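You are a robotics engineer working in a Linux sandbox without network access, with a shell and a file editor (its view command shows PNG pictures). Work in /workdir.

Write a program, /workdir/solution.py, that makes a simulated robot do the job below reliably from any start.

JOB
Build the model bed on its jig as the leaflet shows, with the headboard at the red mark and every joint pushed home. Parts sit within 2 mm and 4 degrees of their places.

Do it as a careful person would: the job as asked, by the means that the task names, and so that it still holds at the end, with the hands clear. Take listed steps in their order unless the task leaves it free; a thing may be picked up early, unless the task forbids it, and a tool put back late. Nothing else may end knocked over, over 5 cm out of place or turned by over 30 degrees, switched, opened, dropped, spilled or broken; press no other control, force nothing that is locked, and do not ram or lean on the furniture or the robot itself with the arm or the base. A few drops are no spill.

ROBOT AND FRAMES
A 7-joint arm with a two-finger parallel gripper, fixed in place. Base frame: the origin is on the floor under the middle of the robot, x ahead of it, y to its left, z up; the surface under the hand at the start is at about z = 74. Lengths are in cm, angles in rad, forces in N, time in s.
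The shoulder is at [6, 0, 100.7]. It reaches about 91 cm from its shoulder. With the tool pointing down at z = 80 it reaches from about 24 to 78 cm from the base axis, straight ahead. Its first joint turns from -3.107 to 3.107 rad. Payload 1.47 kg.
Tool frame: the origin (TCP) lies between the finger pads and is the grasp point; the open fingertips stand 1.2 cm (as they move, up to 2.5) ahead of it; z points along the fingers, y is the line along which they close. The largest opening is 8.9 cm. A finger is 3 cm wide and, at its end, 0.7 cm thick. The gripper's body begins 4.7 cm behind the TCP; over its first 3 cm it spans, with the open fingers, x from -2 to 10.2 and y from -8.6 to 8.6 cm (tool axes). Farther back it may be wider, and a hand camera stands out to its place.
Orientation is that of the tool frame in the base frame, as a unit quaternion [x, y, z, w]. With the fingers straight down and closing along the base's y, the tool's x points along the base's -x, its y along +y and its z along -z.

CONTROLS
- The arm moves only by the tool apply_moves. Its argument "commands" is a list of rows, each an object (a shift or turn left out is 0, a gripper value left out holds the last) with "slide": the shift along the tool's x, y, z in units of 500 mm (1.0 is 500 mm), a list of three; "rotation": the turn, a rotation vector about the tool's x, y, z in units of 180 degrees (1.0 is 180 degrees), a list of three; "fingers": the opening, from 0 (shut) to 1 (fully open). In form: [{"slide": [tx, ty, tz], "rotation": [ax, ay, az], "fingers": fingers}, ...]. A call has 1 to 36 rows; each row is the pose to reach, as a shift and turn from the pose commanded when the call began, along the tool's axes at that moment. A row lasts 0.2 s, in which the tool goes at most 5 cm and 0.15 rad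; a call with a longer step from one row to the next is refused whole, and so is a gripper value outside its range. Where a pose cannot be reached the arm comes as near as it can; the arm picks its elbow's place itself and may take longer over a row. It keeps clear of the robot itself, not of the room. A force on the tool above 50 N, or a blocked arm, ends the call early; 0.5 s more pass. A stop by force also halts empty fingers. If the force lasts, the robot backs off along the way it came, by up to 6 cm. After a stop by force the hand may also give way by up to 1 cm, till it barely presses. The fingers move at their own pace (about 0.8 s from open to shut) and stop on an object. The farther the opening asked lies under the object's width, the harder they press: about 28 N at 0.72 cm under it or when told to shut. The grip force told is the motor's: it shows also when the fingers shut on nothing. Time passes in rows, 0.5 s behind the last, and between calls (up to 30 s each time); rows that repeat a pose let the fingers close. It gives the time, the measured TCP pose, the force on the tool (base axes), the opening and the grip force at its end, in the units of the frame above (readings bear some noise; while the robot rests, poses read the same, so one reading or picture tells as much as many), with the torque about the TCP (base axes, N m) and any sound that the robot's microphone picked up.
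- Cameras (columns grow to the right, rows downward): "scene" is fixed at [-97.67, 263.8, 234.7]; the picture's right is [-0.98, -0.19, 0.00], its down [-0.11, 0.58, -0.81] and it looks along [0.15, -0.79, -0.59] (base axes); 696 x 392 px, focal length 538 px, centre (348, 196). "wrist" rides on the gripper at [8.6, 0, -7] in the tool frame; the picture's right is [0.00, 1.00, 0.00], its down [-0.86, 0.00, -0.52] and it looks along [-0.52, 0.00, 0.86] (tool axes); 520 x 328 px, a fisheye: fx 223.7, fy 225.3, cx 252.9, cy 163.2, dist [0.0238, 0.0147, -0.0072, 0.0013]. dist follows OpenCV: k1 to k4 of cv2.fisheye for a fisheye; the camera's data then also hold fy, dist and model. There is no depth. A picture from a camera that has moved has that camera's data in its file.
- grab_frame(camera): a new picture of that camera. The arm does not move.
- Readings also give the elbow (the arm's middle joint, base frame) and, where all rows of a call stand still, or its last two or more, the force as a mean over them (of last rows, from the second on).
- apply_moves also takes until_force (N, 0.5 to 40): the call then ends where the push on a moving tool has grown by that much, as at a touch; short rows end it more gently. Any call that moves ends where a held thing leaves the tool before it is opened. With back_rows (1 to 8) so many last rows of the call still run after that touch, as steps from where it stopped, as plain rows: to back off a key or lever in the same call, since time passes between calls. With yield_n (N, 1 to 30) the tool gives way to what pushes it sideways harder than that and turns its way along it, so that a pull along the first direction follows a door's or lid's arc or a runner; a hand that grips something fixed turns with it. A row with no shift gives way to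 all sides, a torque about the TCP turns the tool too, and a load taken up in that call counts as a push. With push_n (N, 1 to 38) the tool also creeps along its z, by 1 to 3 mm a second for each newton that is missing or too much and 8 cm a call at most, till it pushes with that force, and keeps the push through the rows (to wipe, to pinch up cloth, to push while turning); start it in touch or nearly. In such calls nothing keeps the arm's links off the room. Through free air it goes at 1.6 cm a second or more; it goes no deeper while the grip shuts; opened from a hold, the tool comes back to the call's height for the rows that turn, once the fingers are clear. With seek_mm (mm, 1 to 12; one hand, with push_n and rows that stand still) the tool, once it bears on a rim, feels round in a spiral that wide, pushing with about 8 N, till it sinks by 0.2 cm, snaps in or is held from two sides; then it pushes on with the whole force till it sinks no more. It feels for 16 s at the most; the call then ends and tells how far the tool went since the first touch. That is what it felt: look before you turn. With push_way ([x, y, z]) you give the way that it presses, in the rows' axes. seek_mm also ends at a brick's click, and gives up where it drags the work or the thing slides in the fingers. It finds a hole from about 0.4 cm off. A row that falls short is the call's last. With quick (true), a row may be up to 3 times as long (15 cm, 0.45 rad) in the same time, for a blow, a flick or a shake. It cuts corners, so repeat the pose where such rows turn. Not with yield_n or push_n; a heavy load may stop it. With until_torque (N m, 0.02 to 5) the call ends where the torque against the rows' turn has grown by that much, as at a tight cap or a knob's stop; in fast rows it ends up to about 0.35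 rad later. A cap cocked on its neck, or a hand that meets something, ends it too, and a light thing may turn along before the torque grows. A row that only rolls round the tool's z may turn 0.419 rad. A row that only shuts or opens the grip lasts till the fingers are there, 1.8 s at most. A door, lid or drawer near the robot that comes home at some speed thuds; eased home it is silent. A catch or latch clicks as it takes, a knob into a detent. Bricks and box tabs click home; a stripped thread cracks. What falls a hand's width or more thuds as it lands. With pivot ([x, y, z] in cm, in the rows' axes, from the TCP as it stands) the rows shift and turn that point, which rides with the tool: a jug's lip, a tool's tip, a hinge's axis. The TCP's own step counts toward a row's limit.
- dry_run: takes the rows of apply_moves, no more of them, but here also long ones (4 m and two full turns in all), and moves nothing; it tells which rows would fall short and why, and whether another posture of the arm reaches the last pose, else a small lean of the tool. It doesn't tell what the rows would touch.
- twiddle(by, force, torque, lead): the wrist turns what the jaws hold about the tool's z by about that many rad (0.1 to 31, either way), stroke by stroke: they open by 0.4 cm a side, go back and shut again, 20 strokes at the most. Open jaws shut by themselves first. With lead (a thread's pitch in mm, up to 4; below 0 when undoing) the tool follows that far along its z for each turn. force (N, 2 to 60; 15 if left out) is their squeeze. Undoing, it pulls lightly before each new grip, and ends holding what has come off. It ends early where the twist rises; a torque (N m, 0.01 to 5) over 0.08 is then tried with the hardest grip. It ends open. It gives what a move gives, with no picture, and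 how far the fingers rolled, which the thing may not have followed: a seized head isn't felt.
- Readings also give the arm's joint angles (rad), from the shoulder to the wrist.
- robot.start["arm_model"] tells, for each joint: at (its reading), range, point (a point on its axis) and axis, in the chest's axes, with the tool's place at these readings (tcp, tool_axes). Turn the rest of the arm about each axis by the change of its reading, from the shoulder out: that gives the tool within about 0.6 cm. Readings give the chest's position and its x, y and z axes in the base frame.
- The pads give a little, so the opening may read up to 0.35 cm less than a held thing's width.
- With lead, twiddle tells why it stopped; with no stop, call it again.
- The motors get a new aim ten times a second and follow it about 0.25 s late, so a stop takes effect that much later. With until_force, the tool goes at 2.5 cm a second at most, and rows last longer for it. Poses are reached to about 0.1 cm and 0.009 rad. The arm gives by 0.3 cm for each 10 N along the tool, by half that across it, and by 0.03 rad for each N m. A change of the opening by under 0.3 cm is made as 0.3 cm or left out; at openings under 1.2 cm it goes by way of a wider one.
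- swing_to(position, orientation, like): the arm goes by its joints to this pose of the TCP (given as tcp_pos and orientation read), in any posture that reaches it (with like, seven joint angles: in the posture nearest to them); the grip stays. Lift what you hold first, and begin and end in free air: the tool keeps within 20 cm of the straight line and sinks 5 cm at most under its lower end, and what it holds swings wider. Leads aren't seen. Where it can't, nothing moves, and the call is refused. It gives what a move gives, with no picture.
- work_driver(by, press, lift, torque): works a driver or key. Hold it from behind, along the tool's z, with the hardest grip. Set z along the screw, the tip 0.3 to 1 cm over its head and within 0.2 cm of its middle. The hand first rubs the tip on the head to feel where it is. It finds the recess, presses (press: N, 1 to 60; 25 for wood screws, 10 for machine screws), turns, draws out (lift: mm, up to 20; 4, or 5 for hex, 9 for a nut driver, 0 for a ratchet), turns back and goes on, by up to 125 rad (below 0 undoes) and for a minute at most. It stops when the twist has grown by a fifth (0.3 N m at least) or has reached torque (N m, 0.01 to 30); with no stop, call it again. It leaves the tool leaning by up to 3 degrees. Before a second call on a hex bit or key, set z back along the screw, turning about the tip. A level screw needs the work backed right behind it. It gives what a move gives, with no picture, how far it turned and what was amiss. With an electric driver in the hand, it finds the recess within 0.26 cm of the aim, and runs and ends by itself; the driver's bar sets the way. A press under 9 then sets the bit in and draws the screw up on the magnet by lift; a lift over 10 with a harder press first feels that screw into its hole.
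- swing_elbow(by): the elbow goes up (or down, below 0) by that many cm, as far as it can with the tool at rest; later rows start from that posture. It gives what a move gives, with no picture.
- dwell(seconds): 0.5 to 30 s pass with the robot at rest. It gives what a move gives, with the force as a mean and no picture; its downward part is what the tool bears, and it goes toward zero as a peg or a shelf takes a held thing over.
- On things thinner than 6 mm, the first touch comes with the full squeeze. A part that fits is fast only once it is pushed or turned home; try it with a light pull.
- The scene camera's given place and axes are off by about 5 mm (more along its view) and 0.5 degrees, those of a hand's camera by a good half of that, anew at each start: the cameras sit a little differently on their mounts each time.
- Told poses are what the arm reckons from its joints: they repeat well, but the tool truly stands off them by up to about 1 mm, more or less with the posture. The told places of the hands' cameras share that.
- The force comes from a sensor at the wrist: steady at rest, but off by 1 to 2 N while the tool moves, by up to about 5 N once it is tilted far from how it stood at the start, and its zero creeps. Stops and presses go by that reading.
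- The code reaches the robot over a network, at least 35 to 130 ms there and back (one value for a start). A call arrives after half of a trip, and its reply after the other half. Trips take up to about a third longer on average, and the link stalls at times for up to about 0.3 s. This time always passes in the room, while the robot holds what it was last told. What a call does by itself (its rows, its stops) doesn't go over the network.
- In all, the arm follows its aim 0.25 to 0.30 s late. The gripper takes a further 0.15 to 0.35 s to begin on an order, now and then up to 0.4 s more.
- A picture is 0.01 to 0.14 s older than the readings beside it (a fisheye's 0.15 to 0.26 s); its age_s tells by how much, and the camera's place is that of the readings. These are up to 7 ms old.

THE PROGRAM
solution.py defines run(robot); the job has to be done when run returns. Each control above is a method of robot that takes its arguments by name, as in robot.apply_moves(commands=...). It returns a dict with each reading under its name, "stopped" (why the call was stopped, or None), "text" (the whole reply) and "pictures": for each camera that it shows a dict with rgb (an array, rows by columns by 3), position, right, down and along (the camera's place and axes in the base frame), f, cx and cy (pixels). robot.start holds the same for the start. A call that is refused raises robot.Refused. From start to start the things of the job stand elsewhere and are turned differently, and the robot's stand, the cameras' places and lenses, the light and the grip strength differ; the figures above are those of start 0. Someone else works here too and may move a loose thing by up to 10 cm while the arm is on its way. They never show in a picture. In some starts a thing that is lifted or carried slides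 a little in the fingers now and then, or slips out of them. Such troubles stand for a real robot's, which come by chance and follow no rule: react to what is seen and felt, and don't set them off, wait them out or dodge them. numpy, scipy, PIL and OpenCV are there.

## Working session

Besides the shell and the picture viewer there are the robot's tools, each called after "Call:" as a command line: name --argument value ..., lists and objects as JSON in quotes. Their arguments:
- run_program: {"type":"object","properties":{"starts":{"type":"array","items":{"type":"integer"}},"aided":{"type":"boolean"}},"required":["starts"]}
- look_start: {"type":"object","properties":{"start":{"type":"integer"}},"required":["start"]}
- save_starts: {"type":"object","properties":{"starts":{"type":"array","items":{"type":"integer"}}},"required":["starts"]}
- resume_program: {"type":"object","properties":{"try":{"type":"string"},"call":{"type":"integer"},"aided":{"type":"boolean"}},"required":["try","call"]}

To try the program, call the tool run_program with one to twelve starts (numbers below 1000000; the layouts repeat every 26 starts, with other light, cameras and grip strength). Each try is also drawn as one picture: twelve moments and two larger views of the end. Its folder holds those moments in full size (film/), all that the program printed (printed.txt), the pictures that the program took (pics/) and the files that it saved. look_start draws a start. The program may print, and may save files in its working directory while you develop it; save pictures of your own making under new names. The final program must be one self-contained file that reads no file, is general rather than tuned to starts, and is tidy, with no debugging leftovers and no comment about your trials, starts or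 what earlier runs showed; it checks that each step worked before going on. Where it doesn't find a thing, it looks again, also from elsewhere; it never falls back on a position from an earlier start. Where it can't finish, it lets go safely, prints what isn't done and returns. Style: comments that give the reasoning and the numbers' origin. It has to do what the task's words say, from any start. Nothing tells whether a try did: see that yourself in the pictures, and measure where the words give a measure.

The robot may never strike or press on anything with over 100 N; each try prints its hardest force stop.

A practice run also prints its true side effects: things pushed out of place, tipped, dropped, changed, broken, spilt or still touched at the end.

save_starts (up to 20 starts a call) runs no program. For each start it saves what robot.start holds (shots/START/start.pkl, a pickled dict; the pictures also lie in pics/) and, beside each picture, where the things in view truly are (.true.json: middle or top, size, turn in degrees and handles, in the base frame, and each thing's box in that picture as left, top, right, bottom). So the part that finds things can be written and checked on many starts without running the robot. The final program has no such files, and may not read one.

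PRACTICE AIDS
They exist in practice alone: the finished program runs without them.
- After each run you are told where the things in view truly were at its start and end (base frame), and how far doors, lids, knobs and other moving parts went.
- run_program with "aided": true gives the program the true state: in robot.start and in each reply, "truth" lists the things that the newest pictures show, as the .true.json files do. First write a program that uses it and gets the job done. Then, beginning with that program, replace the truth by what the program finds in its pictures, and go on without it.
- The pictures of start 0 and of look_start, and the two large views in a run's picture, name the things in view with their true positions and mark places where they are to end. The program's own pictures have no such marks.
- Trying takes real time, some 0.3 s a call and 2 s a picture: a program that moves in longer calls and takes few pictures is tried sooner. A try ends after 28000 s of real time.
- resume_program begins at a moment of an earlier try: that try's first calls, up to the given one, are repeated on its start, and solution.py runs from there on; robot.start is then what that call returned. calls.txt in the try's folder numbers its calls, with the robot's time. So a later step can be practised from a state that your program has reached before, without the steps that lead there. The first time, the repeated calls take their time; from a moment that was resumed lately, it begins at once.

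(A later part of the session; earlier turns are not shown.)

Call:
run_program --starts '[21,161,25,2,9,14]' --aided true

```text
start 21: the program ran to its end; ended at 757 s after 421 calls; force stops 0; side effects: none; picture: runs/048_start21/film.png
truly, at the start (base frame, cm): model leg middle [48.0, 23.9, 76.8], turned 60.0 degrees; model leg middle [42.5, 36.0, 76.8], turned 120.0 degrees; model leg middle [48.6, -18.8, 76.8], turned -11.0 degrees; model leg middle [42.2, -31.3, 76.8], turned -54.0 degrees; long side rail middle [41.9, 6.9, 75.3], turned 92.0 degrees; long side rail middle [48.4, 5.9, 75.3], turned -87.0 degrees; foot rail middle [63.7, -10.5, 75.3], turned 6.0 degrees; notched head rail middle [70.6, 25.7, 75.3], turned -176.0 degrees; centre beam middle [64.2, -15.4, 74.7], turned 0.0 degrees; model slat middle [66.8, -20.5, 74.5], turned -3.0 degrees; model slat middle [67.1, -25.8, 74.5], turned 3.0 degrees; model slat middle [65.8, -30.5, 74.5], turned -1.0 degrees; model slat middle [62.1, -35.1, 74.5], turned 3.0 degrees; model slat middle [71.0, 49.2, 74.5], turned -178.0 degrees; forked post middle [48.9, 41.8, 75.0], turned 2.0 degrees; forked post middle [42.7, -21.4, 75.0], turned -3.0 degrees
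truly, at the end (base frame, cm): model leg middle [55.3, 19.0, 77.8], turned 0.0 degrees; model leg middle [55.3, -4.0, 77.8], turned 90.0 degrees; model leg middle [72.3, -4.0, 77.8], turned 0.0 degrees; model leg middle [72.3, 19.0, 77.8], turned 90.0 degrees; long side rail middle [72.3, 7.5, 79.3], turned 90.0 degrees; long side rail middle [55.3, 7.5, 79.3], turned -90.0 degrees; foot rail middle [63.9, -4.0, 79.3], turned 0.0 degrees; notched head rail middle [63.8, 19.0, 79.3], turned -180.0 degrees; centre beam middle [63.9, 7.5, 79.3], turned 90.0 degrees; model slat middle [63.8, -0.1, 80.5], turned 0.0 degrees; model slat middle [63.9, 3.7, 80.5], turned 0.0 degrees; model slat middle [63.8, 7.5, 80.5], turned 0.0 degrees; model slat middle [63.9, 11.3, 80.5], turned 0.0 degrees; model slat middle [63.8, 15.1, 80.5], turned -180.0 degrees; forked post middle [69.4, 19.0, 83.8], turned -90.0 degrees; forked post middle [58.4, 19.0, 83.8], turned 90.0 degrees
The bed is built.

start 161: the program ran to its end; ended at 794 s after 453 calls; force stops 0; side effects: none; picture: runs/048_start161/film.png
truly, at the start (base frame, cm): model leg middle [52.3, 29.1, 76.8], turned -99.0 degrees; model leg middle [46.3, 36.9, 76.8], turned 98.0 degrees; model leg middle [52.6, -16.1, 76.8], turned -115.0 degrees; model leg middle [46.1, -10.0, 76.8], turned 45.0 degrees; long side rail middle [46.5, 10.2, 75.3], turned -90.0 degrees; long side rail middle [53.6, 5.8, 75.3], turned -92.0 degrees; foot rail middle [70.1, -9.9, 75.3], turned 2.0 degrees; notched head rail middle [68.0, 26.2, 75.3], turned -179.0 degrees; centre beam middle [68.6, -14.7, 74.7], turned 4.0 degrees; model slat middle [75.9, -20.0, 74.5], turned 5.0 degrees; model slat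 middle [67.9, -24.2, 74.5], turned 2.0 degrees; model slat middle [79.3, -32.6, 74.5], turned -90.0 degrees; model slat middle [64.1, -35.0, 74.5], turned 2.0 degrees; model slat middle [71.8, 51.1, 74.5], turned 9.0 degrees; forked post middle [50.0, 47.0, 75.0], turned -3.0 degrees; forked post middle [52.3, -25.3, 75.0], turned 34.0 degrees
truly, at the end (base frame, cm): model leg middle [60.3, 19.0, 77.8], turned -90.0 degrees; model leg middle [60.3, -4.0, 77.8], turned 90.0 degrees; model leg middle [77.3, -4.0, 77.8], turned -90.0 degrees; model leg middle [77.3, 19.1, 77.8], turned 90.0 degrees; long side rail middle [77.4, 7.6, 79.3], turned 90.0 degrees; long side rail middle [60.4, 7.5, 79.3], turned -90.0 degrees; foot rail middle [68.9, -4.0, 79.3], turned 0.0 degrees; notched head rail middle [68.9, 19.0, 79.3], turned -180.0 degrees; centre beam middle [68.9, 7.5, 79.3], turned 90.0 degrees; model slat middle [68.9, 7.5, 80.5], turned 0.0 degrees; model slat middle [68.9, -0.1, 80.5], turned 0.0 degrees; model slat middle [68.9, 15.1, 80.5], turned -180.0 degrees; model slat middle [68.9, 3.7, 80.5], turned 0.0 degrees; model slat middle [68.9, 11.4, 80.5], turned 0.0 degrees; forked post middle [74.3, 19.0, 83.8], turned -90.0 degrees; forked post middle [63.4, 19.0, 83.8], turned 90.0 degrees
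The bed is built.

start 25: the program ran to its end; ended at 995 s after 531 calls; force stops 0; side effects: none; picture: runs/048_start25/film.png
truly, at the start (base frame, cm): model leg middle [39.0, 41.2, 76.8], turned 147.0 degrees; model leg middle [37.7, 48.5, 76.8], turned 67.0 degrees; model leg middle [34.0, 1.3, 76.8], turned 15.0 degrees; model leg middle [33.1, -6.3, 76.8], turned 23.0 degrees; long side rail middle [31.4, 34.8, 75.3], turned 93.0 degrees; long side rail middle [36.8, 23.1, 75.3], turned -90.0 degrees; foot rail middle [52.2, 3.3, 75.3], turned 0.0 degrees; notched head rail middle [54.4, 41.9, 75.3], turned -179.0 degrees; centre beam middle [49.7, -1.1, 74.7], turned 5.0 degrees; model slat middle [54.2, -6.0, 74.5], turned 2.0 degrees; model slat middle [55.8, -10.4, 74.5], turned 5.0 degrees; model slat middle [55.4, -14.4, 74.5], turned 0.0 degrees; model slat middle [50.8, -18.8, 74.5], turned -9.0 degrees; model slat middle [56.4, 65.7, 74.5], turned -4.0 degrees; forked post middle [35.1, 58.8, 75.0], turned -14.0 degrees; forked post middle [39.1, -15.5, 75.0], turned -3.0 degrees
truly, at the end (base frame, cm): model leg middle [62.3, 11.1, 77.8], turned 180.0 degrees; model leg middle [62.3, 34.1, 77.8], turned 0.0 degrees; model leg middle [45.3, 11.1, 77.8], turned 0.0 degrees; model leg middle [45.3, 34.1, 77.8], turned 0.0 degrees; long side rail middle [62.3, 22.6, 79.3], turned 90.0 degrees; long side rail middle [45.3, 22.6, 79.3], turned -90.0 degrees; foot rail middle [53.8, 11.1, 79.3], turned 0.0 degrees; notched head rail middle [53.8, 34.0, 79.3], turned 180.0 degrees; centre beam middle [53.8, 22.6, 79.3], turned 90.0 degrees; model slat middle [53.8, 15.0, 80.5], turned 0.0 degrees; model slat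 middle [53.7, 26.3, 80.5], turned 0.0 degrees; model slat middle [53.7, 22.6, 80.5], turned 0.0 degrees; model slat middle [53.7, 18.8, 80.5], turned 0.0 degrees; model slat middle [53.8, 30.1, 80.5], turned 0.0 degrees; forked post middle [48.2, 34.1, 83.8], turned -90.0 degrees; forked post middle [59.2, 34.0, 83.8], turned 90.0 degrees
left side rail: it does not sit right
left side rail: the part has to be put in again
The bed is built.

start 2: the program ran to its end; ended at 1301 s after 526 calls; force stops 0; side effects: none; picture: runs/048_start2/film.png
truly, at the start (base frame, cm): model leg middle [44.2, 35.5, 76.8], turned -72.0 degrees; model leg middle [40.6, 42.5, 76.8], turned -61.0 degrees; model leg middle [42.6, -19.9, 76.8], turned -158.0 degrees; model leg middle [47.2, -8.7, 76.8], turned 154.0 degrees; long side rail middle [41.2, 9.7, 75.3], turned -97.0 degrees; long side rail middle [48.8, 21.8, 75.3], turned 91.0 degrees; foot rail middle [62.8, -6.6, 75.3], turned -3.0 degrees; notched head rail middle [65.3, 31.4, 75.3], turned -179.0 degrees; centre beam middle [65.3, -10.6, 74.7], turned 3.0 degrees; model slat middle [67.0, -14.5, 74.5], turned -1.0 degrees; model slat middle [73.4, -20.2, 74.5], turned -5.0 degrees; model slat middle [66.3, -25.3, 74.5], turned -1.0 degrees; model slat middle [67.5, -29.9, 74.5], turned 6.0 degrees; model slat middle [70.1, 55.9, 74.5], turned 2.0 degrees; forked post middle [48.6, 46.6, 75.0], turned 14.0 degrees; forked post middle [50.3, -20.0, 75.0], turned -18.0 degrees
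truly, at the end (base frame, cm): model leg middle [55.3, 1.1, 77.8], turned -90.0 degrees; model leg middle [72.3, 24.0, 77.8], turned -89.0 degrees; model leg middle [55.3, 24.0, 77.8], turned -90.0 degrees; model leg middle [45.8, 32.6, 76.8], turned 0.0 degrees; long side rail middle [41.2, 9.7, 75.3], turned -97.0 degrees; long side rail middle [72.6, 13.3, 78.3], turned 92.0 degrees; foot rail middle [62.8, -6.6, 75.3], turned -3.0 degrees; notched head rail middle [65.3, 31.4, 75.3], turned -179.0 degrees; centre beam middle [65.3, -10.6, 74.7], turned 3.0 degrees; model slat middle [67.0, -14.5, 74.5], turned -1.0 degrees; model slat middle [73.4, -20.2, 74.5], turned -5.0 degrees; model slat middle [66.3, -25.3, 74.5], turned -1.0 degrees; model slat middle [67.5, -29.9, 74.5], turned 6.0 degrees; model slat middle [70.1, 55.9, 74.5], turned 2.0 degrees; forked post middle [48.6, 46.6, 75.0], turned 14.0 degrees; forked post middle [50.3, -20.0, 75.0], turned -18.0 degrees
right side rail: it does not sit right
right side rail: the part has to be put in again
right side rail: it does not sit right
right side rail: the part has to be put in again
right foot leg: it does not sit right
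right foot leg: the part has slid too far in the fingers
right foot leg: the part has slid too far in the fingers
right foot leg: the part has slid too far in the fingers
right foot leg: the part has slid too far in the fingers
right foot leg: the part has slid too far in the fingers
right foot leg: the part has slid too far in the fingers
right foot leg: the part has slid too far in the fingers
right foot leg: the part has slid too far in the fingers
right foot leg: the part has slid too far in the fingers
right foot leg: the part has slid in the fingers
right foot leg: the part has slid too far in the fingers
right foot leg: the part has slid too far in the fingers
right foot leg: the part has slid too far in the fingers
right foot leg: the part has slid too far in the fingers
right foot leg: the part has slid too far in the fingers
right foot leg: the part has slid too far in the fingers
right foot leg: the part has slid too far in the fingers
right foot leg: the part has slid too far in the fingers
Stopped: right foot leg was given up
Not done: right foot leg, right side rail, left side rail, foot rail, head rail, centre beam, slat 1, slat 2, slat 3, slat 4, slat 5, right post, left post, plank 1, plank 2, plank 3, cap

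start 9: the program ran to its end; ended at 1079 s after 582 calls; force stops 0; side effects: none; picture: runs/048_start9/film.png
truly, at the start (base frame, cm): model leg middle [42.5, 23.0, 76.8], turned 180.0 degrees; model leg middle [41.1, 29.7, 76.8], turned -100.0 degrees; model leg middle [38.1, -25.0, 76.8], turned 153.0 degrees; model leg middle [37.3, -37.4, 76.8], turned 174.0 degrees; long side rail middle [36.7, 8.8, 75.3], turned 95.0 degrees; long side rail middle [42.6, -3.0, 75.3], turned -88.0 degrees; foot rail middle [56.8, -16.3, 75.3], turned -3.0 degrees; notched head rail middle [58.0, 21.0, 75.3], turned 178.0 degrees; centre beam middle [59.2, -20.4, 74.7], turned 0.0 degrees; model slat middle [72.7, -25.5, 74.5], turned 6.0 degrees; model slat middle [69.1, -33.2, 74.5], turned 7.0 degrees; model slat middle [53.0, -42.8, 74.5], turned -2.0 degrees; model slat middle [58.9, -38.3, 74.5], turned 178.0 degrees; model slat middle [52.3, 44.5, 74.5], turned 4.0 degrees; forked post middle [36.1, 38.9, 75.0], turned -2.0 degrees; forked post middle [44.7, -30.9, 75.0], turned 6.0 degrees
truly, at the end (base frame, cm): model leg middle [67.3, 14.0, 77.8], turned -180.0 degrees; model leg middle [50.3, -9.0, 77.8], turned -180.0 degrees; model leg middle [67.3, -9.0, 77.8], turned 180.0 degrees; model leg middle [50.3, 14.0, 77.8], turned -180.0 degrees; long side rail middle [67.3, 2.5, 79.3], turned 90.0 degrees; long side rail middle [50.3, 2.5, 79.3], turned -90.0 degrees; foot rail middle [58.9, -9.0, 79.3], turned 0.0 degrees; notched head rail middle [58.9, 14.0, 79.3], turned -180.0 degrees; centre beam middle [58.9, 2.5, 79.3], turned 90.0 degrees; model slat middle [58.9, 6.3, 80.5], turned 0.0 degrees; model slat middle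 [58.9, 10.1, 80.5], turned 0.0 degrees; model slat middle [58.8, 2.5, 80.5], turned 0.0 degrees; model slat middle [58.9, -5.1, 80.5], turned -180.0 degrees; model slat middle [58.9, -1.3, 80.5], turned 0.0 degrees; forked post middle [64.4, 14.1, 83.8], turned -90.0 degrees; forked post middle [53.4, 14.1, 83.8], turned 90.0 degrees
right side rail: it does not sit right
right side rail: the part has to be put in again
left side rail: it does not sit right
left side rail: the part has to be put in again
left side rail: it does not sit right
left side rail: the part has to be put in again
The bed is built.

start 14: the program ran to its end; ended at 1026 s after 542 calls; force stops 0; side effects: none; picture: runs/048_start14/film.png
truly, at the start (base frame, cm): model leg middle [42.3, 37.7, 76.8], turned 60.0 degrees; model leg middle [36.3, 33.3, 76.8], turned 118.0 degrees; model leg middle [38.2, -14.1, 76.8], turned 84.0 degrees; model leg middle [35.8, -8.4, 76.8], turned -154.0 degrees; long side rail middle [36.9, 13.2, 75.3], turned 93.0 degrees; long side rail middle [41.4, 4.6, 75.3], turned -94.0 degrees; foot rail middle [55.7, -7.0, 75.3], turned -1.0 degrees; notched head rail middle [59.6, 30.6, 75.3], turned 176.0 degrees; centre beam middle [59.2, -10.4, 74.7], turned 0.0 degrees; model slat middle [58.3, -15.8, 74.5], turned -1.0 degrees; model slat middle [61.1, -19.1, 74.5], turned 0.0 degrees; model slat middle [56.7, -23.7, 74.5], turned 8.0 degrees; model slat middle [60.1, -30.1, 74.5], turned 178.0 degrees; model slat middle [57.4, 56.4, 74.5], turned -5.0 degrees; forked post middle [41.9, 50.2, 75.0], turned 12.0 degrees; forked post middle [38.9, -26.0, 75.0], turned -21.0 degrees
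truly, at the end (base frame, cm): model leg middle [67.3, 1.0, 77.8], turned 0.0 degrees; model leg middle [50.3, 1.1, 77.8], turned 90.0 degrees; model leg middle [67.3, 24.0, 77.8], turned 90.0 degrees; model leg middle [50.3, 24.0, 77.8], turned 180.0 degrees; long side rail middle [67.3, 12.5, 79.3], turned 90.0 degrees; long side rail middle [50.3, 12.5, 79.3], turned -90.0 degrees; foot rail middle [58.8, 1.0, 79.3], turned 0.0 degrees; notched head rail middle [58.9, 24.1, 79.3], turned -180.0 degrees; centre beam middle [58.9, 12.5, 79.3], turned 90.0 degrees; model slat middle [58.8, 12.6, 80.5], turned 0.0 degrees; model slat middle [58.9, 16.4, 80.5], turned 0.0 degrees; model slat middle [58.8, 8.7, 80.5], turned 0.0 degrees; model slat middle [58.8, 4.9, 80.5], turned -180.0 degrees; model slat middle [58.9, 20.2, 80.5], turned 0.0 degrees; forked post middle [64.4, 24.1, 83.8], turned -90.0 degrees; forked post middle [53.4, 24.1, 83.8], turned -90.0 degrees
left post: it does not sit right
left post: the part has to be put in again
left post: the grip missed
The bed is built.
```

```bash
cd /workdir && ls && ls dev dev/src && wc -l dev/src/* && cat dev/mk.sh dev/final.sh
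```

```text
dev
pics
runs
shots
solution.py
start0
dev:
a.png
b.png
cam.py
ck.py
common.py
dbg.py
dims.pkl
dims.py
ends.py
ev.sh
f161.png
f165.png
final.sh
fit0.py
found0.pkl
found1.pkl
found2.pkl
found3.pkl
found4.pkl
found5.pkl
found6.pkl
found7.pkl
found8.pkl
found9.pkl
kin.py
lay.png
layouts.py
lib0.py
lint.py
mk.sh
mkres.py
o1.txt
o2.txt
post.py
room0.npz
room1.npz
room2.npz
room3.npz
room4.npz
room5.npz
room6.npz
room7.npz
room8.npz
room9.npz
s161.png
s21.png
s25.png
sn.py
sol_020.py
solution_043.py
src
src_012
src_021
src_022
src_023
src_026
src_027
src_028
src_030
src_031
src_038
src_039
src_040
src_042
src_043
src_048
state.py
sv.py
t.py
t.tmp.py
t2.py
t3.py
t4.py
t5.py
t6.py
t_drops.py
t_ease.py
t_em.py
t_fa.py
t_fc.py
t_fetch.py
t_final.py
t_j6.py
t_lay.py
t_leaf.py
t_meas.py
t_moved.py
t_near.py
t_onend.py
t_pitch.py
t_rec.py
t_res.py
t_see.py
t_sight21.py
t_sim.py
t_sp.py
t_sv.py
t_sv2.py
t_sv3.py
t_work21.py
vw.py
x_drag.py
x_feel.py
x_j.py
x_miss.py
x_r.py
x_run.py
x_stress.py
x_survey.py
x_top.py
zoom.py

dev/src:
10_geom.py
20_parts.py
30_vision.py
35_find.py
37_space.py
40_arm.py
45_room.py
50_plan.py
60_build.py
70_run.py
    79 dev/src/10_geom.py
   197 dev/src/20_parts.py
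   209 dev/src/30_vision.py
   235 dev/src/35_find.py
   123 dev/src/37_space.py
   171 dev/src/40_arm.py
   105 dev/src/45_room.py
   313 dev/src/50_plan.py
   627 dev/src/60_build.py
    12 dev/src/70_run.py
  2071 total
#!/bin/bash
cd /workdir; cat dev/src/*.py "$@" > solution.py; python3 -m py_compile solution.py; rm -rf __pycache__
#!/bin/bash
cd /workdir; cat dev/src/*.py | grep -v '#D$' > solution.py; python3 -m py_compile solution.py; rm -rf __pycache__
```

```bash
cd /workdir && ls runs | tail -20 && cat dev/x_miss.py && ls runs/048_start2 && grep -v "^\s*$" runs/048_start2/printed.txt | cut -c1-220 | head -150
```

```text
043_start165
043_start166
043_start20
043_start21
043_start22
043_start23
043_start24
043_start25
044_start161
044_start21
044_start25
045_start21
046_start21
047_start21
048_start14
048_start161
048_start2
048_start21
048_start25
048_start9

# dev only: misaligns the first try of some insertions, to exercise the recovery
import zlib
_align=Builder.align; MISSED=collections.Counter(); PLAN={}
def align(s,pose):
    if 'rng' not in PLAN: PLAN['rng']=np.random.default_rng(zlib.crc32(s.robot.start['pictures']['wrist']['rgb'].tobytes()))
    rng=PLAN['rng']; n=len(s.built); MISSED[n]+=1
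    if MISSED[n]==1 and rng.random()<(0.7 if n>=16 else 0.25 if n>=14 or 4<=n<9 else 0):
        e=rng.choice([-1,1])*rng.uniform(.2,.6),rng.normal()*.1,rng.normal()*.015
        log('  FORCED miss',s.held.kind,np.array(e)); pose=pose@shift(e[0],e[1])@turn(z=e[2])
    _align(s,pose)
Builder.align=align
c0037.pkl
c0046.pkl
c0052.pkl
c0062.pkl
c0066.pkl
c0076.pkl
c0084.pkl
c0096.pkl
c0100.pkl
c0109.pkl
c0123.pkl
c0133.pkl
c0144.pkl
c0162.pkl
c0220.pkl
c0241.pkl
c0247.pkl
c0256.pkl
c0262.pkl
c0271.pkl
c0279.pkl
c0290.pkl
c0298.pkl
c0308.pkl
c0315.pkl
c0324.pkl
c0332.pkl
c0342.pkl
c0349.pkl
c0358.pkl
c0364.pkl
c0373.pkl
c0377.pkl
c0383.pkl
c0394.pkl
c0402.pkl
c0412.pkl
c0419.pkl
c0428.pkl
c0434.pkl
c0443.pkl
c0450.pkl
c0461.pkl
c0469.pkl
c0482.pkl
c0490.pkl
c0501.pkl
c0509.pkl
c0518.pkl
calls.txt
film
film.png
log.txt
pics
printed.txt
room.npz
solution.py
survey.pkl
v001.pkl
v002.pkl
v003.pkl
v004.pkl
v005.pkl
v006.pkl
v007.pkl
v008.pkl
v009.pkl
v010.pkl
v011.pkl
v012.pkl
v013.pkl
v014.pkl
v015.pkl
v016.pkl
v017.pkl
v018.pkl
v019.pkl
v020.pkl
v021.pkl
v022.pkl
v023.pkl
v024.pkl
v025.pkl
v026.pkl
v027.pkl
v028.pkl
v029.pkl
v030.pkl
v031.pkl
v032.pkl
v033.pkl
v034.pkl
v035.pkl
v036.pkl
v037.pkl
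v038.pkl
v039.pkl
v040.pkl
v041.pkl
v042.pkl
v043.pkl
v044.pkl
v045.pkl
v046.pkl
v047.pkl
v048.pkl
v049.pkl
v050.pkl
v051.pkl
v052.pkl
v053.pkl
v054.pkl
v055.pkl
v056.pkl
v057.pkl
v058.pkl
v059.pkl
v060.pkl
v061.pkl
v062.pkl
v063.pkl
v064.pkl
v065.pkl
v066.pkl
v067.pkl
v068.pkl
v069.pkl
v070.pkl
v071.pkl
v072.pkl
v073.pkl
v074.pkl
v075.pkl
v076.pkl
v077.pkl
v078.pkl
v079.pkl
v080.pkl
v081.pkl
v082.pkl
v083.pkl
v084.pkl
v085.pkl
v086.pkl
v087.pkl
v088.pkl
v089.pkl
v090.pkl
v091.pkl
v092.pkl
v093.pkl
v094.pkl
v095.pkl
v096.pkl
v097.pkl
v098.pkl
v099.pkl
v100.pkl
v101.pkl
v102.pkl
v103.pkl
v104.pkl
v105.pkl
v106.pkl
v107.pkl
v108.pkl
v109.pkl
v110.pkl
v111.pkl
v112.pkl
v113.pkl
v114.pkl
v115.pkl
v116.pkl
v117.pkl
v118.pkl
v119.pkl
v120.pkl
v121.pkl
v122.pkl
v123.pkl
v124.pkl
v125.pkl
v126.pkl
v127.pkl
v128.pkl
v129.pkl
v130.pkl
v131.pkl
v132.pkl
v133.pkl
v134.pkl
v135.pkl
v136.pkl
v137.pkl
v138.pkl
right side rail: it does not sit right
right side rail: the part has to be put in again
right side rail: it does not sit right
right side rail: the part has to be put in again
right foot leg: it does not sit right
right foot leg: the part has slid too far in the fingers
right foot leg: the part has slid too far in the fingers
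right foot leg: the part has slid too far in the fingers
right foot leg: the part has slid too far in the fingers
right foot leg: the part has slid too far in the fingers
right foot leg: the part has slid too far in the fingers
right foot leg: the part has slid too far in the fingers
right foot leg: the part has slid too far in the fingers
right foot leg: the part has slid too far in the fingers
right foot leg: the part has slid in the fingers
right foot leg: the part has slid too far in the fingers
right foot leg: the part has slid too far in the fingers
right foot leg: the part has slid too far in the fingers
right foot leg: the part has slid too far in the fingers
right foot leg: the part has slid too far in the fingers
right foot leg: the part has slid too far in the fingers
right foot leg: the part has slid too far in the fingers
right foot leg: the part has slid too far in the fingers
Stopped: right foot leg was given up
Not done: right foot leg, right side rail, left side rail, foot rail, head rail, centre beam, slat 1, slat 2, slat 3, slat 4, slat 5, right post, left post, plank 1, plank 2, plank 3, cap
```

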